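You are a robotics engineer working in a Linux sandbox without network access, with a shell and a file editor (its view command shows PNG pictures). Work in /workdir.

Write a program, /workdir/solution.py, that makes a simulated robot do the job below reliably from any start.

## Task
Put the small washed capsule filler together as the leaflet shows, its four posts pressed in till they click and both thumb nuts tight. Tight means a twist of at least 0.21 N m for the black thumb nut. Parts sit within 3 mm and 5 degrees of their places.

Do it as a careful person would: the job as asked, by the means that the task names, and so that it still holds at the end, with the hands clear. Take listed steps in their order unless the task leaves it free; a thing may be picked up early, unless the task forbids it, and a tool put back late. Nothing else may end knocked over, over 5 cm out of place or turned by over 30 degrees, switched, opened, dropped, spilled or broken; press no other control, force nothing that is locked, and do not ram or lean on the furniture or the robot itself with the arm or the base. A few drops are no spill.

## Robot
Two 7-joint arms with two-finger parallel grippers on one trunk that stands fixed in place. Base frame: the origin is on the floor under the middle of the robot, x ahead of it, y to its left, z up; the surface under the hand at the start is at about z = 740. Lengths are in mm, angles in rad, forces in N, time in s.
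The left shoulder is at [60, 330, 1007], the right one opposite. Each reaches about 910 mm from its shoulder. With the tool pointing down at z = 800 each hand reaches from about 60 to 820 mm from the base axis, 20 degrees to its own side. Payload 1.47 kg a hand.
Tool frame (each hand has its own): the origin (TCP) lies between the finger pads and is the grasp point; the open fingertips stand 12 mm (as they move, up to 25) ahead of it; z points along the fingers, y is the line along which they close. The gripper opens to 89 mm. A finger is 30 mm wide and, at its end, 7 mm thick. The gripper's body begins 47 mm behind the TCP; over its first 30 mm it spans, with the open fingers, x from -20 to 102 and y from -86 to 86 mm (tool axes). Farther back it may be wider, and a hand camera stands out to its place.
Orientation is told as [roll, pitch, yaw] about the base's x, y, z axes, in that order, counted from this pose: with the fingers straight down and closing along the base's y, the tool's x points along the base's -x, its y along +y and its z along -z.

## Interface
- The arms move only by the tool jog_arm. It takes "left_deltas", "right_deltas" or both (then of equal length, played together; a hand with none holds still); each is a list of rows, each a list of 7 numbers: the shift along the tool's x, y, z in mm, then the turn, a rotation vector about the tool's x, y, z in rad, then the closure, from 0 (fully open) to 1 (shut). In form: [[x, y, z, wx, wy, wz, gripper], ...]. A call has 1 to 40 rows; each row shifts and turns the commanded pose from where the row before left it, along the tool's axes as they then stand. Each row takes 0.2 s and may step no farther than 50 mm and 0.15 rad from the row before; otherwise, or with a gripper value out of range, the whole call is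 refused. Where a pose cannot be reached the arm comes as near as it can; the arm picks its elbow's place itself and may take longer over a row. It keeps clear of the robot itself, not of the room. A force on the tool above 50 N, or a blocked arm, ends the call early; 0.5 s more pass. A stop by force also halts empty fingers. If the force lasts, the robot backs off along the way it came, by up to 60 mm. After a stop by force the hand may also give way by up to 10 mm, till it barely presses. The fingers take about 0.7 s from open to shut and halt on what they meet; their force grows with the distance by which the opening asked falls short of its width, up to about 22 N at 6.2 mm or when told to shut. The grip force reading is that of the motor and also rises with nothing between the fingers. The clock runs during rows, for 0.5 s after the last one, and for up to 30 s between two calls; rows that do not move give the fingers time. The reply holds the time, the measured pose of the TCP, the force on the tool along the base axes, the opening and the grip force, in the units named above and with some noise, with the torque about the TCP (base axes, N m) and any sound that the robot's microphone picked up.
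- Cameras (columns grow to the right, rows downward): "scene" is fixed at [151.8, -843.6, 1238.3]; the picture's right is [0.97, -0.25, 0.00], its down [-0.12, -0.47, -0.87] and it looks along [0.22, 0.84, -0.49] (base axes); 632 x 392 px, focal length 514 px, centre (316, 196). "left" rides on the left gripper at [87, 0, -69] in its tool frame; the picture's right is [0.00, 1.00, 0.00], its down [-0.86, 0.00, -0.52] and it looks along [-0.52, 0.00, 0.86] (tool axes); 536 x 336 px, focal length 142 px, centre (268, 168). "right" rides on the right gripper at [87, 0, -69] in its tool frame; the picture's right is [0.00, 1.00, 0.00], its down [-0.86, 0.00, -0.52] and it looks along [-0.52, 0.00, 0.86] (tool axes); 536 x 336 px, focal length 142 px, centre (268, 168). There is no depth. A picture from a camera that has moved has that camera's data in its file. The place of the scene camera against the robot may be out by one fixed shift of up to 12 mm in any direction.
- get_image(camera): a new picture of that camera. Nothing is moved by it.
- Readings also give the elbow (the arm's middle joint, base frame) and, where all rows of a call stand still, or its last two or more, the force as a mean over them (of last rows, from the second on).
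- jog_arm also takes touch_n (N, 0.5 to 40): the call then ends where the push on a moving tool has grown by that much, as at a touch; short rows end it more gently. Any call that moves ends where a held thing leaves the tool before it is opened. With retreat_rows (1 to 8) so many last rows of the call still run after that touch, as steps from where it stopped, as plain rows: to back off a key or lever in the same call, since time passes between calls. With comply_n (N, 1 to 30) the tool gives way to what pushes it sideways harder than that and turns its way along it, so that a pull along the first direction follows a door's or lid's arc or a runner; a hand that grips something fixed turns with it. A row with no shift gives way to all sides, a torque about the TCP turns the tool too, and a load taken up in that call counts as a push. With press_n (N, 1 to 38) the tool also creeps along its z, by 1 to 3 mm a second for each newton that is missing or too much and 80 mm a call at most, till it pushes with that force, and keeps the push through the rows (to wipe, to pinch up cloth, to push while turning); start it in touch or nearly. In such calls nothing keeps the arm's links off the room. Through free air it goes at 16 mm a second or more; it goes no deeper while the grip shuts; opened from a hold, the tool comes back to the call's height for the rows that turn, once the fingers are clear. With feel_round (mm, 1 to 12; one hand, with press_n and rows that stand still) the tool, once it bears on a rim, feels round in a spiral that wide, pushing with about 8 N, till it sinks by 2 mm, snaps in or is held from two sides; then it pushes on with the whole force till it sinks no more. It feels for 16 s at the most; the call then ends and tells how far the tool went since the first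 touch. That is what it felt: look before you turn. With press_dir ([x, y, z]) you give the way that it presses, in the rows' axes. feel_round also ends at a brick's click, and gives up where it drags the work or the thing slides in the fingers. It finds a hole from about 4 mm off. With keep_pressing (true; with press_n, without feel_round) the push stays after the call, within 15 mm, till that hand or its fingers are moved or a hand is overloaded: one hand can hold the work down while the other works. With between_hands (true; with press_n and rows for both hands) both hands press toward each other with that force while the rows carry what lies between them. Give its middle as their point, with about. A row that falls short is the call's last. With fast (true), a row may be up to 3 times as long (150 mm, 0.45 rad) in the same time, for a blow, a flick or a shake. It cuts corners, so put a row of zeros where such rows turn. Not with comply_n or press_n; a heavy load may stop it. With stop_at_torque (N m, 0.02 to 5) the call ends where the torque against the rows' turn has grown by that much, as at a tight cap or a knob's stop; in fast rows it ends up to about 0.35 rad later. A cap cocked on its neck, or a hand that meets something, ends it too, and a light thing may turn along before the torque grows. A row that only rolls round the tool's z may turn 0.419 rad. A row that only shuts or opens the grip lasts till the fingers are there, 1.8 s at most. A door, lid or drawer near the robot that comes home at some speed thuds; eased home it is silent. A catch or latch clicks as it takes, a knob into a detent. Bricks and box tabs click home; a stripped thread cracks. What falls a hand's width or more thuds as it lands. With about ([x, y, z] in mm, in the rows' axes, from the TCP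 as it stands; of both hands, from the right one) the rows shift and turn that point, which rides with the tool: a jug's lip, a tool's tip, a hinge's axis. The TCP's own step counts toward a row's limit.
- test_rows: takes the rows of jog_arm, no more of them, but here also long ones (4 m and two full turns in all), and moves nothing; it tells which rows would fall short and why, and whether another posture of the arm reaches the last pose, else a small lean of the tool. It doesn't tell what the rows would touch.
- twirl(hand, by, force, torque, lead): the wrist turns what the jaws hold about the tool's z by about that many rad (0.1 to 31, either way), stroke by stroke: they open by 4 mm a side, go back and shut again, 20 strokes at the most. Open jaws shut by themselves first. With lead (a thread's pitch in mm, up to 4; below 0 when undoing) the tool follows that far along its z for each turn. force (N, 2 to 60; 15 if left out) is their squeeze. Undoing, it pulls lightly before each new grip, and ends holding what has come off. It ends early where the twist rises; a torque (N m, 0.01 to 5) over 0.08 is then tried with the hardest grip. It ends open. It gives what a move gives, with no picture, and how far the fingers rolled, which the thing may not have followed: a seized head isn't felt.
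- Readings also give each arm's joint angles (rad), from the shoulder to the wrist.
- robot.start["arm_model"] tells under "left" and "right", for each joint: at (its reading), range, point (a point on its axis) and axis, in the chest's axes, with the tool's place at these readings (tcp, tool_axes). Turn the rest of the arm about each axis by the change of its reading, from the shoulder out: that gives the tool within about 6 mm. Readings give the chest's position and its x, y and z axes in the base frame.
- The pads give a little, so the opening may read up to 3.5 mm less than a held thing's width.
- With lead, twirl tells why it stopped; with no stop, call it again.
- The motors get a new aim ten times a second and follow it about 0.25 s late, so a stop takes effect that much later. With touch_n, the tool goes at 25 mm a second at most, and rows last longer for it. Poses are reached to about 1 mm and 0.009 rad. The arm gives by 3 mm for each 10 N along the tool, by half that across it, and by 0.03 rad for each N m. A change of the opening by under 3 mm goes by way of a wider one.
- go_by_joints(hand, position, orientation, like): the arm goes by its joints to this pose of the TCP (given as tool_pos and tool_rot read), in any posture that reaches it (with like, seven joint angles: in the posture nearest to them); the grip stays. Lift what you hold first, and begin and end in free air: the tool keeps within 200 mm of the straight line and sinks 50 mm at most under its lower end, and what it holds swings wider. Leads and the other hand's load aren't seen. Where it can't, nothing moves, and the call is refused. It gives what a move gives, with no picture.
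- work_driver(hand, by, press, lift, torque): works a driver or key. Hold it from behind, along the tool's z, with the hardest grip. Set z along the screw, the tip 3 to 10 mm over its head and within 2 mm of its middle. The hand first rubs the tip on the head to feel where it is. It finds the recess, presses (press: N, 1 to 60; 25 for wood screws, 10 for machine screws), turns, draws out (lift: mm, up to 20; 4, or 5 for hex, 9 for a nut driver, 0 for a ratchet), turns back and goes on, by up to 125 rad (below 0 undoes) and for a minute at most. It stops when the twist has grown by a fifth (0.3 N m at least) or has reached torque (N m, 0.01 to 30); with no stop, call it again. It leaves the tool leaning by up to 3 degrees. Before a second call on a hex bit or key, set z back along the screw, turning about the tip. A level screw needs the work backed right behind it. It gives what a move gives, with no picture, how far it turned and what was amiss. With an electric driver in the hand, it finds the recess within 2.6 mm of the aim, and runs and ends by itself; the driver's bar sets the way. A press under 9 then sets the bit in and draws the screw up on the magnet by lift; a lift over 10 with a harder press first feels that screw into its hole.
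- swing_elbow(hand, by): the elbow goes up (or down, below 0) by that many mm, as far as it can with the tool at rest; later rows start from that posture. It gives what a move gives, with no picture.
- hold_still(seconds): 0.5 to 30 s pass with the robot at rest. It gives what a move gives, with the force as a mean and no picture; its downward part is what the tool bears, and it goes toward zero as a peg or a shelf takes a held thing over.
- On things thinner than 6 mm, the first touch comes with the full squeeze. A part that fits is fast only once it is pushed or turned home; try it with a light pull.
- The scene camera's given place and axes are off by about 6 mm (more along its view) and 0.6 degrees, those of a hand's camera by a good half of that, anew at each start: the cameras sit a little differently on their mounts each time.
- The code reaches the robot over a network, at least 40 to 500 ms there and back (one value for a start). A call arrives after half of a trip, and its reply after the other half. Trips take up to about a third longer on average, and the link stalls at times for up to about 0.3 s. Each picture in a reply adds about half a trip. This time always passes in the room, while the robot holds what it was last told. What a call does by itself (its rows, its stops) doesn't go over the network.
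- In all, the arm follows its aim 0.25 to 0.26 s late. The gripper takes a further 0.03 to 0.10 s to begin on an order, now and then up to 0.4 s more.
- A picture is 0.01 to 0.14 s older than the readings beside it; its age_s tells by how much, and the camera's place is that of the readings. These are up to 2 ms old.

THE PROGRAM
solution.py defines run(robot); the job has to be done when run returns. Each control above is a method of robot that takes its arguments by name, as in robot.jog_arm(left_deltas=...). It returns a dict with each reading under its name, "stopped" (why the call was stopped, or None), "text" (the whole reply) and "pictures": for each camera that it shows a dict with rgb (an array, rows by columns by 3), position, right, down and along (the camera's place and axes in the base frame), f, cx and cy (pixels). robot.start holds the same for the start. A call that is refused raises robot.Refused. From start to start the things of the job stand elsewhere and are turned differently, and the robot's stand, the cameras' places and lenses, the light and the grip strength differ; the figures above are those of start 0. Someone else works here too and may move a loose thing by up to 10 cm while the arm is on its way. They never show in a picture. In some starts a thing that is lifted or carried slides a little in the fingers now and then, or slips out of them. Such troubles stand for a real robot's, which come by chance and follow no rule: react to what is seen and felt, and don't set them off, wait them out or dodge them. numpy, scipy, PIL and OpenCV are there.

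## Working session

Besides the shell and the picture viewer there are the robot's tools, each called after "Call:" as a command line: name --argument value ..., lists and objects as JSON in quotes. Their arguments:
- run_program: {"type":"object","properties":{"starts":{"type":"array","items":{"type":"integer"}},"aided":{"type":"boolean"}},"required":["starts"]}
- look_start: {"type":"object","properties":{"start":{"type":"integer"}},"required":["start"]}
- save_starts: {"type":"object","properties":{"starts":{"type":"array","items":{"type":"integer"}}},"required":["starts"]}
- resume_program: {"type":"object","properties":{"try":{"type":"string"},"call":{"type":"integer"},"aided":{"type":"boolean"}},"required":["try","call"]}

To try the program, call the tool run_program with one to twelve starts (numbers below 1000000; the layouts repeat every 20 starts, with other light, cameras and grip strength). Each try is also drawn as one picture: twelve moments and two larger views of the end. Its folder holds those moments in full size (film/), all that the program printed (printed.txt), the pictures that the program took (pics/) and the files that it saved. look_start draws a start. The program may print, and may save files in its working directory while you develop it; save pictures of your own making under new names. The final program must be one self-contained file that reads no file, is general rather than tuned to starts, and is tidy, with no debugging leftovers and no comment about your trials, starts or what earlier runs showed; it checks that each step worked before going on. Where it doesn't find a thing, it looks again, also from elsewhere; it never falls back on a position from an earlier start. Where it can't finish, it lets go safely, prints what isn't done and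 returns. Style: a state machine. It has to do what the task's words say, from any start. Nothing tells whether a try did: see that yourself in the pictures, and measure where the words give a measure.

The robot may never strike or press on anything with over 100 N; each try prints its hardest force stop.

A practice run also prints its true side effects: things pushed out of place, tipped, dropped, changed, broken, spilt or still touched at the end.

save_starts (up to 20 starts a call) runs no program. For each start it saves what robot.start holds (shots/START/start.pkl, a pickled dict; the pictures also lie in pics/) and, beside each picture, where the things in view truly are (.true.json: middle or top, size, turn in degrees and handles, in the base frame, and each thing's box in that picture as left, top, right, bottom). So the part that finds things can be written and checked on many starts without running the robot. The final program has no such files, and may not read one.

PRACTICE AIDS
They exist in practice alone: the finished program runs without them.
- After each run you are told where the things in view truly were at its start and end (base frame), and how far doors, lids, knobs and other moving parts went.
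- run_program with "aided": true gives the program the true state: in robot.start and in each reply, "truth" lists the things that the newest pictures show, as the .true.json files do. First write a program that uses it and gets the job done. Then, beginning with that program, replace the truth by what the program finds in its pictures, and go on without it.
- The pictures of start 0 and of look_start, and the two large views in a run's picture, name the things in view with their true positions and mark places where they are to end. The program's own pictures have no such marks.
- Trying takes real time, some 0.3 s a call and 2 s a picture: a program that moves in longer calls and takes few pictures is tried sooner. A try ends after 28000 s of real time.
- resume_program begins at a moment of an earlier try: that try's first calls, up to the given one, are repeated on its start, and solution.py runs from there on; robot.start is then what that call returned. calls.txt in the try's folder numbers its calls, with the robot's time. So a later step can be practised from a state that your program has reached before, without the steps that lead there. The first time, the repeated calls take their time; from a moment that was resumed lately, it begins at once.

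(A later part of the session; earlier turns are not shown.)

```bash
cd /workdir; grep -n "RUN_NUTS_DOWN" runs/033_start136/log.txt | head -3; grep -n "RUN_NUTS_DOWN" runs/033_start138/log.txt | head -3;  grep -n "RUN_NUTS_DOWN\|TIGHTEN\|thumb nuts" runs/033_start121/log.txt | head; grep -h "twi " runs/033_start1*/log.txt | sed 's/  */ /g' | cut -c1-330 | head -30
```

```text
616:[608 989s] RUN_NUTS_DOWN thumb nut  cpu272 
747:[744 1200s] RUN_NUTS_DOWN thumb nut  cpu281 
811:[811 1282s] RUN_NUTS_DOWN thumb nut  cpu290 
571:[571 986s] RUN_NUTS_DOWN thumb nut  cpu217 
715:[724 1241s] RUN_NUTS_DOWN thumb nut  cpu230 
791:[803 1368s] RUN_NUTS_DOWN thumb nut  cpu239 
572:[558 892s] RUN_NUTS_DOWN thumb nut  cpu155 
703:[696 1118s] TIGHTEN thumb nut  cpu164 
743:[741 1216s] >> thumb nuts tight
[712 1151s] twi r 1 {'hand': 'right', 'by': 12, 'torque': 0.3, 'lead': 1.25} [443.4 171.2 837.9] [ 0. 0. -2.1] F [-0.1 1.1 -0.4] M 0.04 w 42.0 {'stopped': 'the twist at the wrist rose to the torque asked for', 'fingers rolled': '0.96', 'strokes': '2'}
[724 1187s] twi r 1 {'hand': 'right', 'by': 12, 'torque': 0.3, 'lead': 1.25} [442.8 -52.2 836.8] [-0. -0. -2.2] F [ 0.3 0.6 -1. ] M 0.0 w 40.1 {'stopped': 'the twist at the wrist rose to the torque asked for', 'fingers rolled': '2.688', 'strokes': '4'}
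[739 1214s] twi r 1 {'hand': 'right', 'by': 12, 'torque': 0.3, 'lead': 1.25} [443.8 171.9 838.3] [ 0. 0. -2.12] F [0.5 0. 0.4] M 0.01 w 39.8 {'stopped': 'the twist at the wrist rose to the torque asked for', 'fingers rolled': '0.017', 'strokes': '2'}
[807 1412s] twi r 1 {'hand': 'right', 'by': 12, 'torque': 0.3, 'lead': 1.25} [544.8 20.2 835.7] [ 0. 0.01 -3.07] F [ 1. 0.6 -0.2] M 0.0 w 42.0 {'stopped': 'the twist at the wrist rose to the torque asked for', 'fingers rolled': '0.384', 'strokes': '2'}
[827 1451s] twi r 1 {'hand': 'right', 'by': 12, 'torque': 0.3, 'lead': 1.25} [ 544.3 -204.3 834.4] [-0. -0.01 -2.72] F [ 0.2 0.3 -0.4] M 0.04 w 40.7 {'stopped': 'the twist at the wrist rose to the torque asked for', 'fingers rolled': '0.716', 'strokes': '2'}
[848 1488s] twi r 1 {'hand': 'right', 'by': 12, 'torque': 0.3, 'lead': 1.25} [547.3 20. 838. ] [0. 0. 3.13] F [-0.7 -0.9 -0.1] M 0.05 w 41.7 {'stopped': 'the twist at the wrist rose to the torque asked for', 'fingers rolled': '0.384', 'strokes': '2'}
[702 1197s] twi r 1 {'hand': 'right', 'by': 12, 'torque': 0.3, 'lead': 1.25} [445.4 171.2 837.5] [ 0. -0. 2.53] F [0.2 0.9 0.8] M -0.04 w 41.3 {'stopped': 'the twist at the wrist rose to the torque asked for', 'fingers rolled': '5.498', 'strokes': '4'}
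[729 1251s] twi r 1 {'hand': 'right', 'by': 12, 'torque': 0.3, 'lead': 1.25} [444.9 -52.9 839.2] [ 0. 0.01 -2.41] F [ 0.3 -0.1 0.6] M -0.01 w 39.8 {'stopped': 'the twist at the wrist rose to the torque asked for', 'fingers rolled': '2.67', 'strokes': '4'}
[747 1282s] twi r 1 {'hand': 'right', 'by': 12, 'torque': 0.3, 'lead': 1.25} [445.5 171.2 837.8] [ 0. 0. -2.2] F [ 0.5 -0.2 -0.7] M 0.0 w 40.0 {'stopped': 'the twist at the wrist rose to the torque asked for', 'fingers rolled': '0.035', 'strokes': '2'}
[764 1544s] twi l 1 {'hand': 'left', 'by': 12, 'torque': 0.3, 'lead': 1.25} [444.5 72.8 838.3] [-0. 0. 2.79] F [-0.1 0.3 0.5] M 0.0 w 42.3 {'stopped': 'the twist at the wrist rose to the torque asked for', 'fingers rolled': '0.785', 'strokes': '2'}
[779 1576s] twi l 1 {'hand': 'left', 'by': 12, 'torque': 0.3, 'lead': 1.25} [ 445.6 -151. 836.3] [0.01 0. 2.27] F [-0.1 0.2 0.5] M -0.02 w 40.7 {'stopped': 'the twist at the wrist rose to the torque asked for', 'fingers rolled': '0.035', 'strokes': '2'}
[793 1607s] twi l 1 {'hand': 'left', 'by': 12, 'torque': 0.3, 'lead': 1.25} [444.3 73.1 839. ] [0. 0.01 2.53] F [-0.1 0. -0.8] M -0.03 w 40.6 {'stopped': 'the twist at the wrist rose to the torque asked for', 'fingers rolled': '0.017', 'strokes': '2'}
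[712 1234s] twi r 1 {'hand': 'right', 'by': 12, 'torque': 0.3, 'lead': 1.25} [542.9 72.1 838.2] [0. 0.01 2.18] F [ 0.4 -1. -0.3] M 0.01 w 41.9 {'stopped': 'the twist at the wrist rose to the torque asked for', 'fingers rolled': '2.234', 'strokes': '3'}
[724 1265s] twi r 1 {'hand': 'right', 'by': 12, 'torque': 0.3, 'lead': 1.25} [ 543.7 -152.2 836.2] [0. 0. 2.03] F [0.2 0.3 0.7] M 0.0 w 41.1 {'stopped': 'the twist at the wrist rose to the torque asked for', 'fingers rolled': '1.78', 'strokes': '3'}
[743 1299s] twi r 1 {'hand': 'right', 'by': 12, 'torque': 0.3, 'lead': 1.25} [543.1 72.5 838.3] [ 0. -0. -2.54] F [ 0.5 0.1 -0.1] M -0.02 w 41.0 {'stopped': 'the twist at the wrist rose to the torque asked for', 'fingers rolled': '0.192', 'strokes': '2'}
[778 1293s] twi r 1 {'hand': 'right', 'by': 12, 'torque': 0.3, 'lead': 1.25} [443.3 121.1 834.9] [ 0. 0. -2.08] F [ 0. -0.7 0. ] M -0.01 w 40.4 {'stopped': 'the twist at the wrist rose to the torque asked for', 'fingers rolled': '0.663', 'strokes': '2'}
[792 1326s] twi r 1 {'hand': 'right', 'by': 12, 'torque': 0.3, 'lead': 1.25} [ 443.4 -101.1 836.7] [ 0. 0. -2.66] F [ 0.3 -0.1 1.1] M 0.0 w 42.0 {'stopped': 'the twist at the wrist rose to the torque asked for', 'fingers rolled': '0.82', 'strokes': '2'}
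[812 1363s] twi r 1 {'hand': 'right', 'by': 12, 'torque': 0.3, 'lead': 1.25} [444. 122.9 834.8] [ 0. 0. -2.39] F [-0.9 0.9 -0.5] M 0.0 w 41.6 {'stopped': 'the twist at the wrist rose to the torque asked for', 'fingers rolled': '0.017', 'strokes': '2'}
[777 1429s] twi l 1 {'hand': 'left', 'by': 12, 'torque': 0.3, 'lead': 1.25} [493.4 120.8 837.8] [-0. 0. 2.83] F [ 0. 0.1 -0.2] M -0.03 w 41.4 {'stopped': 'the twist at the wrist rose to the torque asked for', 'fingers rolled': '0.646', 'strokes': '2'}
[794 1462s] twi l 1 {'hand': 'left', 'by': 12, 'torque': 0.3, 'lead': 1.25} [ 495.6 -103.3 837.1] [0. 0. 2.4] F [0.3 0.4 0.3] M 0.04 w 40.1 {'stopped': 'the twist at the wrist rose to the torque asked for', 'strokes': '2'}
[813 1499s] twi l 1 {'hand': 'left', 'by': 12, 'torque': 0.3, 'lead': 1.25} [494.9 120.4 837.5] [0. 0. 2.58] F [-0.4 -0.3 -0.6] M 0.0 w 41.3 {'stopped': 'the twist at the wrist rose to the torque asked for', 'fingers rolled': '0.017', 'strokes': '2'}
[763 1270s] twi r 1 {'hand': 'right', 'by': 12, 'torque': 0.3, 'lead': 1.25} [446.1 119.9 836.8] [0. 0. 2.2] F [ 0.1 -0.1 -0.2] M -0.01 w 39.8 {'stopped': 'the twist at the wrist rose to the torque asked for', 'fingers rolled': '2.164', 'strokes': '3'}
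[785 1314s] twi r 1 {'hand': 'right', 'by': 12, 'torque': 0.3, 'lead': 1.25} [ 443.1 -103.1 837.4] [ 0. -0.01 1.07] F [ 0.8 0.1 -0.2] M 0.05 w 40.0 {'stopped': 'the twist at the wrist rose to the torque asked for', 'fingers rolled': '2.95', 'strokes': '3'}
[802 1348s] twi r 1 {'hand': 'right', 'by': 12, 'torque': 0.3, 'lead': 1.25} [445.8 120.1 836.2] [-0. -0. -2.54] F [0. 0.2 1.4] M 0.01 w 41.2 {'stopped': 'the twist at the wrist rose to the torque asked for', 'fingers rolled': '0.192', 'strokes': '2'}
```

```bash
cd /workdir; ./L 033_start136 608 760 | cut -c1-170 | awk 'NR<=45 || (NR>=72 && NR<=150)'
```

```text
[608 989s] base [445.09 -39.95 752.] -0.41 moved 0.1 m1.49
[608 989s] seen True thumb nut m1.14 [445.96 71.87 824.62] yaw-0.6 tilt0.2 off [0.08 -0.18 1.62]
[608 989s] >> thumb nut in place
[608 989s] CHOOSE thumb nut rss157/287
[608 989s] RUN_NUTS_DOWN thumb nut 
[610 993s] jog l 8 [445.6 -152.8 904.9] [-0.01 -0. 2.35] F [0.2 0.4 -0.3] M 0.0 w 39.3 
[613 995s] jog l 3 [381.1 -85.9 884.] [0. 0. 2.35] F [0.2 0.7 -0.5] M 0.02 w 39.3 
[614 995s] base [445.71 -39.51 752.] -0.26 moved 0.8 m1.35
[614 995s] seen True thumb nut m0.99 [445.21 -151.97 824.93] yaw0.1 tilt0.1 off [0. -0.46 1.93]
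[615 998s] jog l 3 [445.5 -152. 878.2] [-0. 0. 2.35] F [1.5 -0.3 0.2] M -0.02 w 37.2 
[616 999s] jog l 2 [445.1 -151.3 867.5] [-0. 0. 2.35] F [0.6 0.2 0.7] M 0.02 w 37.2 
[617 1002s] jog l 8 {'touch_n': 4} [445.1 -151.6 844.] [0. -0.01 2.35] F [0.3 -0.7 -0.4] M -0.01 w 37.2 
[618 1002s] jog l 1 [445.2 -151.7 846.6] [-0. 0. 2.34] F [-0.1 -0.6 0.8] M 0.0 w 37.2 
[619 1004s] jog l 6 [445.3 -151.6 847.7] [0. -0.01 -1.69] F [-0.1 -0.9 0.3] M -0.02 w 37.2 
[620 1006s] jog l 2 [444.9 -151.6 847.3] [0. -0. -1.69] F [1. -0.6 -0.6] M 0.01 w 26.9 
[621 1009s] jog l 15 {'stop_at_torque': 0.12} [445.2 -152. 846.4] [-0. -0.01 -0.41] F [-0.9 -0.8 0.1] M 0.01 w 25.9 
[622 1010s] jog l 2 [444.8 -151.1 846.3] [-0. -0.01 -0.41] F [-0.1 0.3 -0.4] M 0.01 w 36.7 
[623 1014s] jog l 12 [445.1 -151.9 846.1] [0.01 -0. -1.9] F [1.1 0.3 -0.3] M 0.03 w 36.7 
[624 1015s] jog l 2 [444.7 -152.2 845.4] [0.01 -0. -1.91] F [0. 0.4 1.] M -0.05 w 26.0 
[625 1018s] jog l 15 {'stop_at_torque': 0.12} [445.1 -152. 844.6] [0. 0. -0.62] F [-2.4 -0.2 -0.5] M -0.03 w 26.0 
[626 1020s] jog l 2 [445.6 -151.8 844.7] [0. 0. -0.62] F [-0.8 0. -0.1] M -0.01 w 37.0 
[627 1023s] jog l 14 [445.6 -151.6 845.8] [0. -0.01 -1.92] F [0.7 -0.2 0.2] M 0.0 w 37.0 
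[628 1024s] jog l 1 [445. -152.1 843.9] [0. -0.01 -1.92] F [-0.2 -0.1 -0.4] M 0.04 w 37.0 
[629 1025s] jog l 1 [445.3 -151.1 844.7] [0. 0.01 -1.92] F [0.2 -0.4 0.3] M 0.0 w 37.0 
[630 1026s] jog l 1 [445.7 -152.1 844.5] [-0. 0. -1.91] F [0.6 -0.2 -0.2] M 0.03 w 37.0 
[631 1027s] jog l 2 [445.1 -152.1 844.9] [-0.01 0. -1.91] F [-3.3 1.4 0.2] M -0.01 w 27.4 
[632 1031s] jog l 15 {'stop_at_torque': 0.12} [444.7 -151.9 844.] [0. -0. -0.63] F [0.6 -1. -0.7] M 0.03 w 27.4 
[633 1032s] jog l 2 [444.9 -151.9 844.2] [0. -0. -0.63] F [-0.2 -1.3 -0.5] M 0.04 w 36.7 
[634 1035s] jog l 14 [445.5 -152. 844.5] [0. -0. -1.92] F [-1.1 0.3 -0.5] M 0.0 w 36.7 
[635 1037s] jog l 2 [445. -151.6 843.3] [0. -0. -1.92] F [-0.2 0.3 -0.1] M -0.01 w 27.5 
[636 1041s] jog l 15 {'stop_at_torque': 0.12} [442.9 -151.8 842.2] [0. 0. -0.64] F [0.3 1.8 0.4] M -0.03 w 27.5 
[637 1043s] jog l 2 [444.7 -151.5 842.3] [0. 0. -0.64] F [0. -0.6 -0.2] M -0.01 w 36.4 
[638 1046s] jog l 14 [444.9 -151.5 842.5] [0. -0. -1.93] F [-0.2 -0.3 -0.5] M -0.03 w 36.4 
[639 1048s] jog l 2 [443.3 -151.9 842.4] [0. -0. -1.94] F [-2. 1.6 1.] M -0.07 w 26.0 
[640 1051s] jog l 15 {'stop_at_torque': 0.12} [444.4 -152.1 841.4] [0. -0. -0.65] F [-2.5 0.2 0.4] M 0.04 w 26.0 
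[641 1052s] jog l 2 [445.2 -151.6 841.6] [0. 0. -0.65] F [0.5 -0.5 0.4] M 0.01 w 37.0 
[642 1056s] jog l 14 [446.1 -151.6 842.2] [0. -0.01 -1.92] F [0. 0.3 -0.5] M -0.02 w 37.0 
[643 1057s] jog l 1 [443.9 -152.3 842.1] [0. -0.01 -1.92] F [-0.6 -0.2 -0.6] M 0.02 w 37.0 
[644 1057s] jog l 1 [444.8 -151.9 841.8] [0. 0.01 -1.92] F [1.1 0.5 -0.5] M 0.03 w 37.0 
[645 1059s] jog l 2 [444.7 -151.8 841.8] [0. 0.01 -1.92] F [0.2 -0.3 0.1] M -0.01 w 27.9 
[646 1062s] jog l 15 {'stop_at_torque': 0.12} [443.5 -152. 840.9] [0. 0. -0.64] F [-2.9 -1. -0.4] M 0.03 w 27.9 
[647 1064s] jog l 2 [445.1 -150.7 841.] [0.01 0. -0.63] F [0.6 -0.4 0.4] M 0.0 w 36.7 
[648 1067s] jog l 14 [445.6 -150.5 840.7] [-0. 0.01 -1.92] F [-0.4 0.8 0.] M 0.05 w 36.7 
[649 1068s] jog l 1 [444.8 -152.5 841.] [0. -0. -1.93] F [-0.1 -0.6 0.6] M -0.03 w 36.7 
[650 1068s] jog l 1 [445.5 -150.8 841.] [0. -0. -1.93] F [-0.4 0.2 0.] M -0.01 w 36.7 
[681 1110s] jog l 2 [444. 73.1 867.9] [0. 0. 2.62] F [0.2 0.5 0.1] M -0.03 w 36.9 
[682 1111s] jog l 1 [445.7 71.3 866.9] [0. 0. 2.62] F [0.4 0.2 -0.6] M 0.03 w 36.9 
[683 1113s] jog l 8 {'touch_n': 4} [445.1 73. 845.3] [0. -0.01 2.61] F [-0.7 0.1 0.3] M -0.03 w 36.9 
[684 1114s] jog l 1 [445.3 70.8 845.8] [0. 0. 2.61] F [0.2 0.2 -0.6] M 0.01 w 36.9 
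[685 1114s] jog l 1 [445.1 71.6 845.7] [0. 0. 2.62] F [-0.1 1.1 0.6] M 0.0 w 36.9 
[686 1116s] jog l 6 [445.6 71.1 845.4] [0. -0. -1.27] F [0.2 0.3 -0.3] M 0.0 w 36.9 
[687 1117s] jog l 1 [444.6 71.8 845.6] [0. -0. -1.27] F [0. -0.9 -0.4] M 0.02 w 36.9 
[688 1118s] jog l 2 [445.3 71.8 846.1] [0.01 -0.01 -1.27] F [2.2 1.2 0.7] M 0.01 w 27.7 
[689 1122s] jog l 15 {'stop_at_torque': 0.12} [445.4 72.1 844.6] [-0.01 -0.01 0.01] F [2.2 1. 3.1] M 0.02 w 27.7 
[690 1123s] jog l 2 [444.8 72.1 844.1] [-0.01 -0. 0.01] F [0. 1.1 0.6] M -0.04 w 36.9 
[691 1127s] jog l 14 [444.7 71.6 844.6] [0.01 -0.01 -1.31] F [-0.3 0.2 0.3] M 0.01 w 36.9 
[692 1128s] jog l 2 [445.1 72. 844.6] [0.01 -0.01 -1.31] F [0.6 0.3 1.] M 0.04 w 27.8 
[693 1131s] jog l 15 {'stop_at_torque': 0.12} [444.1 72. 843.5] [-0. -0. -0.03] F [-0.3 -0.1 0.1] M -0.03 w 27.8 
[694 1133s] jog l 2 [444.2 72. 843.6] [-0. -0. -0.03] F [0. -0.1 -0.3] M 0.0 w 37.0 
[695 1136s] jog l 14 [445.6 71.5 843.8] [0. -0.01 -1.31] F [0.3 -1.1 -0.2] M 0.02 w 37.0 
[696 1137s] jog l 2 [445. 71.2 843.6] [-0. -0.01 -1.32] F [-2.7 -0.2 -0.1] M -0.05 w 26.0 
[697 1142s] jog l 15 {'stop_at_torque': 0.12} [445.5 72. 842.6] [0. -0. -0.03] F [2.1 1.1 0.6] M 0.13 w 26.0 
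[698 1144s] jog l 2 [444.3 72. 842.5] [0. -0.01 -0.03] F [0.4 1.2 0.8] M 0.02 w 37.3 
[699 1147s] jog l 14 [444.7 71.8 842.2] [0. -0. -1.33] F [0.8 0.3 0.7] M 0.0 w 37.3 
[700 1148s] jog l 2 [444.4 71.5 842.3] [0. -0. -1.33] F [-1.1 -1.4 0.5] M 0.03 w 27.7 
[701 1151s] jog l 15 {'stop_at_torque': 0.12} [445.3 72.2 842.1] [0. 0.01 -3.04] F [1.5 -1.1 -0.3] M -0.08 w 26.0 {'stopped': 'row 6 (left hand): the torque grew by the a
[702 1152s] jog l 2 [445.3 72.2 842.1] [0.01 0.01 -3.04] F [0.2 0. -0.1] M -0.03 w 37.0 
[703 1154s] jog l 5 [445.1 71.8 881.] [0.01 0.01 -3.04] F [0.7 0.1 -0.5] M 0.02 w 37.0 
[704 1155s] jog l 1 [445.9 72.2 880.8] [0. 0.01 -3.04] F [0.4 0.3 0.1] M -0.03 w 37.0 
[706 1157s] jog l 5 [444.2 72.1 902.3] [-0. 0. 2.61] F [-0.5 0. 0.8] M 0.04 w 39.2 
[709 1158s] jog l 3 [367.3 118.2 883.2] [0.01 0. 2.61] F [-0.6 -0.8 -1.2] M 0.02 w 39.2 
[710 1158s] base [444.14 -40.54 752.] -0.12 moved 0.8 m1.45
[710 1158s] seen True thumb nut m1.02 [444.86 72.22 821.17] yaw0.1 tilt0.3 off [0.48 0.76 -0.2]
[711 1162s] jog l 3 [446.1 71.3 879.] [-0.01 -0.01 2.62] F [-0.3 0.2 0.7] M 0.05 w 36.1 
[712 1162s] jog l 2 [443.9 72.2 864.4] [0. 0. 2.62] F [-0.3 -0.3 0.7] M 0.01 w 36.1 
[713 1165s] jog l 8 {'touch_n': 4} [444.1 69.6 841.3] [0. 0. 2.62] F [0. 0. 0.] M -0.03 w 36.1 
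[714 1166s] jog l 1 [444.5 71.9 842.1] [0. 0. 2.62] F [0.1 -0.9 -0.9] M 0.01 w 36.1 
[715 1167s] jog l 6 [444.5 71.1 842.1] [0. -0. -1.27] F [0.4 -0.3 0.3] M -0.02 w 36.1 
[716 1168s] jog l 1 [444. 72. 842.3] [0. -0. -1.28] F [0.4 -0.3 -0.4] M 0.0 w 36.1 
[717 1169s] jog l 2 [444.4 72.1 842.4] [0. -0. -1.28] F [1.7 1.2 -0.3] M -0.03 w 27.5 
[718 1170s] jog l 15 {'stop_at_torque': 0.12} [444.1 73. 842.3] [0. -0. -1.64] F [0.6 0.6 0.6] M 0.0 w 26.0 {'stopped': 'row 3 (left hand): the torque grew by the amount 
[719 1172s] jog l 2 [444.1 73. 842.3] [0. -0. -1.64] F [-1.2 0.1 -0.3] M 0.0 w 37.5 
[720 1173s] jog l 3 [443.8 73.4 864.7] [0. -0. -1.64] F [0.1 -0.4 0.4] M 0.02 w 37.5 
[721 1174s] jog l 1 [443.9 73.4 864.8] [0. -0. -1.64] F [0.1 0.6 0.3] M 0.02 w 37.5 
[723 1178s] jog l 17 [444.8 70.8 902.7] [0. -0. 2.62] F [1.2 -0.6 0.4] M -0.03 w 39.4 
[726 1179s] jog l 3 [365.1 118.1 882.8] [-0.01 0.01 2.62] F [0.2 -0.8 -0.3] M 0.05 w 39.4 
[727 1179s] base [444.03 -39.88 752.] 0.19 moved 0.7 m1.46
[727 1179s] seen True thumb nut m1.02 [444.09 72.36 821.45] yaw0.4 tilt0.4 off [0.43 0.25 0.35]
[728 1183s] jog l 3 [443.1 70.8 876.] [0. -0.01 2.62] F [-0.1 -0.6 -0.4] M 0.0 w 36.2 
[729 1184s] jog l 2 [445.4 72.4 866.] [0. -0. 2.62] F [0.2 -0.3 -0.2] M 0.0 w 36.2 
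[730 1184s] jog l 1 [444.2 72.6 864.1] [0. -0. 2.62] F [0.1 0.8 0.] M 0.0 w 36.2 
[731 1187s] jog l 8 {'touch_n': 4} [442.6 71.7 843.1] [-0.01 0. 2.62] F [0.3 -0.7 -0.6] M -0.04 w 36.2 
[732 1188s] jog l 1 [444.3 71.1 842.2] [-0.01 0. 2.62] F [0.4 0.6 0.2] M 0.02 w 36.2 
[733 1188s] jog l 1 [443.6 72.1 842.5] [0.01 0.01 2.62] F [-0.2 0.3 0.8] M 0.03 w 36.2 
[734 1190s] jog l 6 [443.8 73. 842.2] [-0. -0.01 -1.25] F [-0.2 -0.3 -0.1] M 0.0 w 36.2 
[735 1191s] jog l 1 [443.8 71.5 843.8] [0.01 0. -1.25] F [1. 0.6 0.7] M 0.02 w 36.2 
[736 1192s] jog l 1 [443.6 72.4 841.3] [-0. 0. -1.25] F [-0.4 0.5 0.1] M -0.02 w 36.2 
[737 1193s] jog l 1 [443.8 72.4 842.6] [-0. 0. -1.25] F [-0.1 0.4 -0.3] M 0.02 w 36.2 
[738 1194s] jog l 2 [443.9 72.4 842.6] [-0. 0. -1.25] F [1.2 -1.3 -0.3] M -0.03 w 27.9 
[739 1195s] jog l 15 {'stop_at_torque': 0.12} [444. 72.4 842.6] [-0. 0. -1.35] F [1.2 0. -0.1] M -0.09 w 27.9 {'stopped': 'row 2 (left hand): the torque grew by the amoun
[740 1196s] jog l 2 [444. 72.5 842.6] [-0.01 0. -1.35] F [0. -0.5 0.4] M 0.01 w 36.8 
[741 1197s] jog l 3 [443.8 72.5 865.4] [-0. 0. -1.35] F [0.2 0.5 1.1] M -0.02 w 36.8 
[742 1198s] jog l 1 [444.1 72.5 865.] [-0.01 0. -1.35] F [-1. -0.3 -0.7] M -0.01 w 36.8 
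[742 1198s] MISHAP a thumb nut does not run down
[742 1198s] >> run_nuts_down: a thumb nut does not run down
[742 1198s] RECOVER thumb nut 
[743 1199s] jog l 1 [444. 72.7 866.2] [-0. 0. -1.35] F [0.4 -0.3 -0.2] M 0.01 w 36.8 
[744 1200s] jog l 1 [444.1 72.6 865.] [-0.01 0. -1.35] F [0.7 -0.5 0.2] M 0.01 w 36.8 
[744 1200s] CHOOSE thumb nut rss157/287
[744 1200s] RUN_NUTS_DOWN thumb nut 
[746 1205s] jog l 21 [444.8 -152. 897.4] [0. 0. 2.36] F [-0.3 0.2 1.6] M -0.01 w 38.4 
[749 1207s] jog l 3 [379.6 -88.1 880.2] [-0. -0. 2.36] F [0.6 -0.7 -0.4] M 0.0 w 38.4 
[750 1207s] base [444.3 -39.23 752.] 0.1 moved 0.7 m1.35
[750 1207s] seen True thumb nut m0.93 [444.42 -152.1 816.18] yaw0.2 tilt0.1 off [-0.08 -0.87 0.56]
[752 1211s] jog l 5 [446.8 73.7 902.] [0. 0. 2.62] F [0.1 -0.1 -0.5] M 0.01 w 38.4 
[755 1213s] jog l 3 [365.1 117.9 884.4] [0. 0. 2.62] F [0.3 -0.2 0.1] M -0.03 w 38.4 
[756 1213s] base [443.88 -39.94 752.] 0.21 moved 0.8 m1.45
[756 1213s] seen True thumb nut m0.97 [444.09 72.11 821.84] yaw0.4 tilt0.2 off [0.63 0.05 0.42]
[757 1216s] jog l 3 [443.7 70.8 875.7] [0. -0. 2.62] F [-0.1 -0.1 0.4] M -0.02 w 36.3 
[758 1218s] jog l 2 [442.7 73.1 865.6] [0. -0. 2.63] F [-0.3 -0.2 -0.4] M 0.02 w 36.3 
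[759 1218s] jog l 1 [443. 72.1 864.6] [0. -0. 2.63] F [-0.2 0.7 0.2] M -0.01 w 36.3 
[760 1221s] jog l 8 {'touch_n': 4} [445.7 71.8 842.] [-0.01 0. 2.62] F [-0.5 1.5 0.1] M -0.02 w 36.3 
```

```bash
cd /workdir; grep -n "caught" runs/033_start*/log.txt runs/029_*/log.txt runs/030_*/log.txt | head; n=$(grep "caught" runs/033_start135/log.txt | head -1 | sed 's/^\[\([0-9]*\).*/\1/'); ./L 033_start135 $((n-32)) $((n+6)) | cut -c1-230
```

```text
runs/033_start135/log.txt:130:[148 251s] >> the post is caught on what guides it
runs/029_start7/log.txt:682:[610 912s] >> the thumb nut is caught on what guides it
[116 191s] jog r 2 [462.8 80.7 814.7] [-0. 0. -0.78] F [-1.1 -0.6 -0.2] M -0.01 w 17.5 
[117 193s] jog r 5 [462.3 79.2 848.6] [-0. 0. -0.78] F [0.2 -0.4 0.3] M -0.02 w 17.5 
[118 195s] jog r 3 [463.5 82.3 901.2] [-0. 0. -0.78] F [-0.6 -0.1 0.] M 0.03 w 17.5 
[118 195s] CHECK post 
[118 195s] >> post in place
[118 195s] CHOOSE post rss153/285
[118 195s] APPROACH post 
[119 195s] plan right direct hold 0 open 24 18 wind [1.49 1.36] goal [427.24 80.07 758.2]
[121 199s] jog r 9 [410.1 -255.1 868.4] [0. 0. -0.78] F [-0.6 0.8 -0.3] M -0.02 w 39.6 
[123 200s] jog r 3 [343.8 -197. 876.] [0. -0.01 -1.05] F [0.2 0.2 0.3] M -0.02 w 39.6 
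[124 200s] confirm True post m0.41 [346.33 -194.8 795.5] yaw0.2 tilt0.0 err[1.33 0.2 0.5] tt 0
[125 200s] plan right direct hold 0 open 24 18 wind [1.49 1.36] goal [427.24 80.07 758.2]
[125 200s] PICK post 
[126 203s] jog r 2 [347.2 -194.9 870.5] [-0. 0.01 -1.05] F [0.6 0. -0.5] M 0.01 w 23.4 
[127 204s] jog r 1 [345.9 -194.1 871.7] [0. -0. -1.05] F [-1. -0.7 0.3] M -0.01 w 23.4 
[128 205s] jog r 1 [347.3 -194.6 871.5] [0. -0. -1.05] F [0.5 0.3 -0.4] M 0.02 w 23.4 
[129 206s] jog r 1 [346.2 -195.2 871.5] [0. -0. -1.04] F [0. 0. -0.2] M 0.0 w 23.4 
[130 211s] jog r 22 {'touch_n': 4} [346.2 -195.2 807.] [0. -0. -1.05] F [-0.1 -0.6 0.5] M -0.01 w 23.4 
[131 212s] jog r 2 [346.5 -195.1 807.1] [-0.01 -0. -1.05] F [-1. 0.2 0.2] M 0.01 w 9.9 
[132 214s] jog r 4 [345.8 -195.8 834.6] [-0.01 -0. -1.06] F [-0.1 0.1 -0.7] M -0.01 w 9.3 
[132 214s] CARRY post 
[133 217s] jog r 11 [426.3 81.4 880.1] [0.01 -0. -0.52] F [-0.4 -0.4 -0.6] M 0.01 w 9.3 
[134 217s] load shift [0. 0. 0.] [0. 0. 0.] post m0.41 [426.18 81.29 870.76] yaw-29.6 tilt1.9 | before 
[134 217s] base [445.8 10.66 752.] 0.4 moved 0.5 m1.44
[134 217s] SEAT post 
[135 220s] jog r 3 [429.4 80.9 855.1] [0. 0. -0.52] F [0.1 -0.4 1.7] M -0.03 w 9.3 
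[136 221s] jog r 7 {'touch_n': 5} [428.4 80.5 855.] [0. 0. -0.52] F [0.3 -0.4 0.8] M -0.01 w 9.3 {'stopped': 'row 2 (right hand): TOUCH
[137 222s] jog r 1 [427.3 80.2 859.4] [-0. -0. -0.52] F [-0.2 0.3 0.] M 0.01 w 9.3 
[138 222s] jog r 1 [428.2 80.6 859.3] [-0.01 -0. -0.52] F [-0.8 -0.7 0.1] M 0.0 w 9.3 
[139 223s] jog r 1 [427.4 80.1 858.9] [0. 0. -0.51] F [1. 0.6 -0.2] M -0.01 w 9.3 
[140 225s] jog r 9 {'touch_n': 5} [426.8 80.3 855.2] [0. 0. -0.51] F [-0.3 -0.5 0.6] M 0.01 w 9.3 {'stopped': 'row 6 (right hand): TOUCH
[141 227s] jog r 5 {'press_n': 7} [427.8 81.1 854.8] [0. 0.01 -0.51] F [-2.1 -0.6 6.1] M 0.02 w 9.3 
[142 228s] jog r 1 [427.6 81.2 854.8] [0. 0. -0.51] F [-0.5 -0.9 4.6] M 0.01 w 9.3 
[143 228s] jog r 1 [427.4 80.4 855.] [0.01 0. -0.52] F [0.5 1.6 1.6] M 0.04 w 9.3 
[144 230s] jog r 1 [427.8 79.8 855.8] [-0.01 0. -0.52] F [0.4 -0.6 -1.1] M -0.01 w 9.3 
[145 232s] jog r 1 [427.3 80.7 855.4] [-0.01 0. -0.52] F [0.5 -0.2 -0.6] M 0.0 w 9.3 
[146 232s] jog r 1 [427.2 80.9 856.5] [-0.01 0. -0.52] F [-0.6 0.8 -0.1] M -0.02 w 9.3 
[147 250s] jog r 3 {'press_n': 7, 'feel_round': 4} [427.6 81. 853.6] [-0. -0. -0.52] F [-0.9 0. 6.] M 0.0 w 10.0 {'the right tool went since the first touch': '[-0.3, -0.1, -1.3]'}
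[147 250s] MISHAP the post does not find its way
[147 250s] >> seat: the post does not find its way
[147 250s] RECOVER post 
[148 251s] jog r 6 {'touch_n': 3} [427.4 80.7 853.7] [-0.01 -0. -0.52] F [-0.4 0. 1.3] M -0.02 w 10.0 {'stopped': 'row 2 (right hand): TOUCH
[148 251s] >> the post is caught on what guides it
[149 252s] jog r 2 [426.7 80.4 853.4] [-0.01 -0. -0.52] F [0.9 0.1 -0.3] M -0.02 w 17.9 
[150 254s] jog r 5 [425.2 79.3 894.7] [-0.01 -0. -0.52] F [1. -0.1 0.2] M -0.02 w 17.9 
[151 254s] jog r 1 [426.6 79.9 901.9] [-0.01 -0. -0.52] F [0.8 0.4 0.] M 0.01 w 17.9 
[151 254s] CHECK post 
[151 254s] >> post in place
[151 254s] CHOOSE post rss153/285
[151 254s] APPROACH post 
[152 254s] plan right direct hold 0 open 24 18 wind [1.37 1.37] goal [464.29 -59.21 758.2]
[154 258s] jog r 11 [369.3 -317.9 880.6] [-0.01 -0. -1.31] F [0. -0.1 0.] M 0.04 w 40.1 
```

```bash
cd /workdir; cat src/f_bench.py
```

```text
# ---------------------------------------------------------------- what is known of the bench

@dataclass(eq=False)
class Thing:
    """A thing at its pose.  Merit tells how well the pictures bore that pose out; fumbles counts failed grasps."""
    shape: Shape
    pose: np.ndarray
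    merit: float = 0.0
    racked: bool = False
    fumbles: int = 0

    @property
    def middle(self):
        return placed(self.pose, self.shape.middle)

    @property
    def prisms(self):
        return self.shape.at(self.pose)

    @property
    def is_clear(self):
        return self.merit > 1.3 * (self.shape.faint + self.shape.wary)

    def is_about_at(self, other):
        points = self.shape.bulk
        return other.shape is self.shape and norm(placed(self.pose, points) - placed(other.pose, points)).max() < 4


def merit_of(thing):
    return thing.merit


# How far a pose may be off, in x, y, z and in the turns about them.
RACK_PLAY = np.array([1.5, 1.5, 0.7, 0.004, 0.004, 0.02])
LEVEL = np.array([3, 3, 0.7, 0.004, 0.004, 0.2])
LEANING = np.array([4, 4, 4, 0.2, 0.2, 0.08])
TOPPLED = np.array([4, 4, 4, 0.5, 0.5, 0.3])


def appraised(shape, pose, views, others):
    return Thing(shape, pose, sum(evidence(shape, pose, views, others)))


def examine(shape, pose, views, others, spread, axes=np.eye(4)):
    """The thing as the views show it, near this pose."""
    views = sorted(views, key=lambda view: norm(view.eye - pose[:3, 3]))[:5]
    rough = max((appraised(shape, trial, views, others)
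                 for trial in (pose, home_in(shape, pose, views, others, spread, axes))), key=merit_of)
    for _ in range(2 if shape.repeats else 0):
        # Glare spoils a plate's colour, so mainly its edges decide between poses a row of holes apart.
        trials = [rough.pose] + [rough.pose @ step for step in shape.repeats]
        best = max(trials, key=lambda trial: np.dot(evidence(shape, trial, views, others), (1, 0.3)))
        rough = appraised(shape, best, views, others)
    if shape is SPRING and tilt(rough.pose) > 0.3:
        return rough
    pose = sharpen(shape, rough.pose, views, others, np.minimum(spread, (2, 2, 2, 0.1, 0.1, 0.1)), axes)
    fine = appraised(shape, pose, views, others)
    return fine if fine.merit > rough.merit - 0.05 else rough


def tipping(shape, pose):
    """The rotation vector that brings a pose into the shape's nearest attitude of rest."""
    ups = turned(pose, [(rest @ symmetry)[2, :3] for rest in shape.rests for symmetry in shape.symmetries()])
    up = ups[np.argmax(ups[:, 2])]
    return np.arccos(min(up[2], 1)) * unit(np.cross(up, UP))


def squared_up(thing):
    """A round thing's pose, spun about its axis so that its x is horizontal-ahead or, when it lies, uppermost.

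    A washer's rim has eight flats that do not show in the pictures: after each fumble they are guessed anew."""
    if thing.shape.turns <= 2:
        return thing.pose
    wanted = (UP if 0.3 < tilt(thing.pose) < PI - 0.3 else np.array([1.0, 0, 0])) @ thing.pose[:3, :3]
    return thing.pose @ about_z(np.arctan2(wanted[1], wanted[0]) + 0.3 * thing.fumbles * (thing.shape is WASHER))


class Room:
    """What a hand has to keep clear of: as solids, and as a skyline that is widened all round."""
    CELL, HALF = 4.0, 700.0

    def __init__(self, things, table):
        self.solids = Solids([item for thing in things for item in thing.prisms] + [(TABLE, table)])
        self.corner = table[:2, 3] - self.HALF
        points = np.vstack([placed(thing.pose, thing.shape.skin) for thing in things])
        tops = np.full((int(2 * self.HALF / self.CELL),) * 2, table[2, 3] + BOARD_TOP + SPRING.height, np.float32)
        np.maximum.at(tops, self.cells(points), points[:, 2])
        self.tops = cv2.dilate(tops, cv2.getStructuringElement(cv2.MORPH_ELLIPSE, (9, 9)))

    def cells(self, points):
        cells = np.clip((points[..., :2] - self.corner) / self.CELL, 0, 2 * self.HALF / self.CELL - 1).astype(int)
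        return cells[..., 0], cells[..., 1]

    def overlap(self, points):
        """How far each point lies under the skyline."""
        return self.tops[self.cells(points)] - points[..., 2]

    def over(self, pose, cloud, margin):
        """The pose, raised if need be so that these points of it are this far over the skyline."""
        return raised(pose, max(0, self.overlap(placed(pose, cloud)).max() + margin))

    def clearance(self, points):
        """The least gap between the points and the solids; heights are known better, and count fourfold."""
        return self.solids.gaps(points[self.overlap(points) > -8], steep=4).min(initial=8.0)


class Bench:
    """The table with the drying board, the leaflet and all parts whose places are known."""

    def __init__(self, board_pose):
        self.board = Thing(BOARD, board_pose)
        self.leaflet = Thing(LEAFLET, board_pose @ PROPPED)
        self.parts = [Thing(shape, board_pose @ pose) for shape, pose in RACKED]

    @property
    def board_top(self):
        return self.board.pose[2, 3] + BOARD_TOP

    @property
    def ground(self):
        return [self.board.pose[2, 3], self.board_top]

    def prisms(self, *without):
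        things = [thing for thing in [self.board, self.leaflet] + self.parts if thing not in without]
        return [item for thing in things for item in thing.prisms] + [(TABLE, self.board.pose)]

    def room(self, *without):
        things = [thing for thing in [self.board, self.leaflet] + self.parts if thing not in without]
        return Room(things, self.board.pose)

    def floors(self, centre, half):
        """The heights of the broad level surfaces around a spot."""
        axes = [np.linspace(middle - reach, middle + reach, 25) for middle, reach in zip(centre, half)]
        spots = np.stack(np.meshgrid(*axes, [0]), -1).reshape(-1, 3)
        levels, counts = np.unique(np.round(Solids(self.prisms(self.leaflet)).heights(spots)), return_counts=True)
        floors = []
        for level in levels[np.argsort(-counts)][:np.sum(counts >= 6)]:
            if all(abs(level - floor) > 3 for floor in floors):
                floors.append(level)
        return floors

    def of_shape(self, shape):
        return [part for part in self.parts if part.shape is shape]

    def take_stock(self, views):
        """Fits the board and the leaflet, and notes which parts are in their racks."""
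        pose = home_in(KIT, self.board.pose, views, [], (5, 5, 0.01, 0.001, 0.001, 0.02))
        pose = sharpen(KIT, pose, views, [], RACK_PLAY * (1, 1, 0.02, 0.1, 0.1, 1))
        self.board.pose = level_at(pose, self.board.pose[2, 3])
        self.parts = [Thing(shape, self.board.pose @ pose, racked=True) for shape, pose in RACKED]
        others = self.prisms(self.leaflet)
        pose = home_in(LEAFLET, self.leaflet.pose, views, others, (30, 35, 0.5, 0.003, 0.003, 0.14), crowd=1200)
        self.leaflet.pose = sharpen(LEAFLET, pose, views, others, np.array((5, 5, 0.5, 0.003, 0.01, 0.03)))
        for part in list(self.parts):
            if not self.in_its_rack(part, views):
                self.parts.remove(part)

    def in_its_rack(self, part, views):
        seen = examine(part.shape, part.pose, views, self.prisms(part), RACK_PLAY)
        part.merit = seen.merit
        return seen.merit > 0.8 * part.shape.faint and norm(seen.middle - part.middle) < 3

    def rested(self, shape, pose):
        """The pose tipped into the nearest attitude of rest, and set on the highest thing that is under its middle."""
        pose = nudged(pose, shape, np.append(np.zeros(3), tipping(shape, pose)), np.eye(4))
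        middle, lowest = placed(pose, shape.middle), placed(pose, shape.skin)[:, 2].min()
        floors = Solids(self.prisms(self.leaflet)).near(middle, shape.size + 30).heights(placed(pose, shape.bulk))
        floors = floors[floors < middle[2] + 2]
        return raised(pose, floors.max() - lowest) if len(floors) else pose

    def unsunk(self, thing):
        """The thing, raised out of what bears it if its fit has put it a little too low."""
        points = placed(thing.pose, thing.shape.skin)
        depths = Solids(self.prisms(self.leaflet)).near(thing.middle, thing.shape.size).heights(points) - points[:, 2]
        return replace(thing, pose=raised(thing.pose, depths[depths < 2.5].max(initial=0)))

    def confirm(self, part, views):
        """Fits a part afresh to close views, in whichever way it lies; strikes it off if they do not show it.

        Bright steel and the thin card hardly show in their racks: there the fingers have to tell."""
        if part.racked and (self.in_its_rack(part, views) or part.shape.faint <= 0.5):
            return True
        self.parts.remove(part)
        part.racked = False
        seen = self.closely(part, views) if views else None
        if seen is None or seen.merit < part.shape.faint + part.shape.wary:
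            return False
        part.pose, part.merit = seen.pose, seen.merit
        self.parts.append(part)
        return True

    def closely(self, part, views):
        """How a part lies that is about at its pose: at rest, unless it fits clearly better leaning on something."""
        shape, others = part.shape, self.prisms()

        def fit(pose, spread):
            return examine(shape, pose, views, others, spread)

        @functools.lru_cache(maxsize=None)
        def score(thing):
            unseen = max(min(3, len(views) - 1) - len(sights_of(shape, thing.pose, views, others)), 0)
            return thing.merit + shape.crisp * snugness(shape, thing.pose, views, others) - 0.4 * unseen

        fits = [fit(part.pose, LEVEL if shape.size < 30 else LEANING)]
        if shape not in PLATES:
            floors = self.floors(part.middle, (shape.size, shape.size))
            fits += self.search(shape, views, part.middle, (shape.size + 12,) * 2, floors, 1)
        likeliest = max(fits, key=score)
        level = self.unsunk(fit(self.rested(shape, likeliest.pose), LEVEL))
        if level.merit < 1.1 or shape.crisp:
            fits.append(fit(likeliest.pose, TOPPLED))
        if shape.size < 20 and shape.crisp and max(score(seen) - seen.merit for seen in fits) < 0.5 * shape.crisp:
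            fits += [fit(shift(*likeliest.middle) @ about_z(yaw) @ about_y(lean) @ shift(*-shape.middle), TOPPLED / 2)
                     for lean in (0.5, 1.1) for yaw in np.arange(6) * PI / 3]
        ahead = [seen for seen in map(self.unsunk, fits)
                 if score(seen) > score(level) + (shape.vague if self.could_lie(seen) else 0.3 + 0.1 * shape.crisp)]
        best = max([level] + ahead, key=score)
        if shape is POST and tilt(best.pose) > 0.5:
            # Only the edges at its ends tell which way round a fallen post lies.
            both = [best, fit(best.pose @ shift(0, 0, shape.height) @ FLIP, LEVEL)]
            best = max(both, key=lambda seen: score(seen) - evidence(shape, seen.pose, views, others)[1])
        return replace(best, merit=(best.merit + score(best) - 0.3 * shape.crisp) / 2)

    def is_borne(self, thing, roughly):
        """Whether the thing's middle is over what it touches, and it is either at rest or leans on something."""
        outside = placed(thing.pose, thing.shape.skin)
        gaps = Solids(self.prisms()).near(thing.middle, thing.shape.size + 5).gaps(outside).min(0, initial=9)
        ways = about_z(PI / 6 * np.arange(12))[:, :3, 0]
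        over = ((outside[gaps < 3 + 3 * roughly] - thing.middle) @ ways.T).max(0, initial=-99).min()
        leans = np.any((gaps < 2.5 + 3 * roughly) & (outside[:, 2] - outside[:, 2].min() > gaps + 1))
        return over > -4 - 0.6 * roughly * thing.shape.size and (leans or norm(tipping(thing.shape, thing.pose)) < 0.06)

    def could_lie(self, thing, roughly=False):
        """Whether the thing is borne by the table or what is on it, and nothing else is in its place or on top of it."""
        shape, middle = thing.shape, thing.middle
        near = Solids(self.prisms()).near(middle, shape.size + 5)
        buried = near.heights([middle])[0] > placed(thing.pose, shape.skin)[:, 2].max() + 4
        within = near.gaps(placed(thing.pose, shape.bulk)).min(0, initial=0) < -1
        sunk = within.mean() > (0.3 if roughly else 0.12 if shape.size > 30 else 0.06)
        taken = any(norm(part.middle - middle) < 0.6 * min(shape.size, part.shape.size) + 3
                    for part in self.parts if part.shape.size < 2 * shape.size)
        fallen = placed(inv(self.board.pose), middle)[0] < TABLE_EDGE
        return not (buried or sunk or taken or fallen) and self.is_borne(thing, roughly)

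    def search(self, shape, views, centre, half, floors, count, dismissed=(), enough=np.inf):
        """Up to so many things that look like the shape and are not known yet, the likeliest first.

        The less usual attitudes are not tried once enough things have shown clearly."""
        found, others, large = [], self.prisms(), shape.size > 30
        for k, rest in enumerate(shape.sought or shape.rests):
            poses = (pose for pose in likely_poses(shape, rest, views, centre, half, floors)
                     if self.could_lie(Thing(shape, pose), roughly=large))
            for pose in itertools.islice(poses, 2 * count + 2 if k < 2 else 3):
                level = examine(shape, pose, views, others, LEVEL)
                found.append(level)
                if large and level.merit > 0.4 * shape.faint:
                    found.append(self.unsunk(examine(shape, level.pose, views, others, LEANING)))
            found = self.distinct(found, dismissed)
            if not shape.sought and sum(thing.is_clear for thing in found) >= enough:
                break
        return found[:count]

    def distinct(self, things, dismissed):
        """The likeliest of these things at each spot, where it could lie and has not been dismissed."""
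        kept = []
        for thing in sorted(things, key=merit_of, reverse=True):
            fresh = all(norm(thing.middle - other.middle) > thing.shape.size for other in kept) \
                and all(norm(thing.middle - spot) > np.clip(0.3 * thing.shape.size, 5, 13) for spot in dismissed)
            if fresh and self.could_lie(thing):
                kept.append(thing)
        return kept
```

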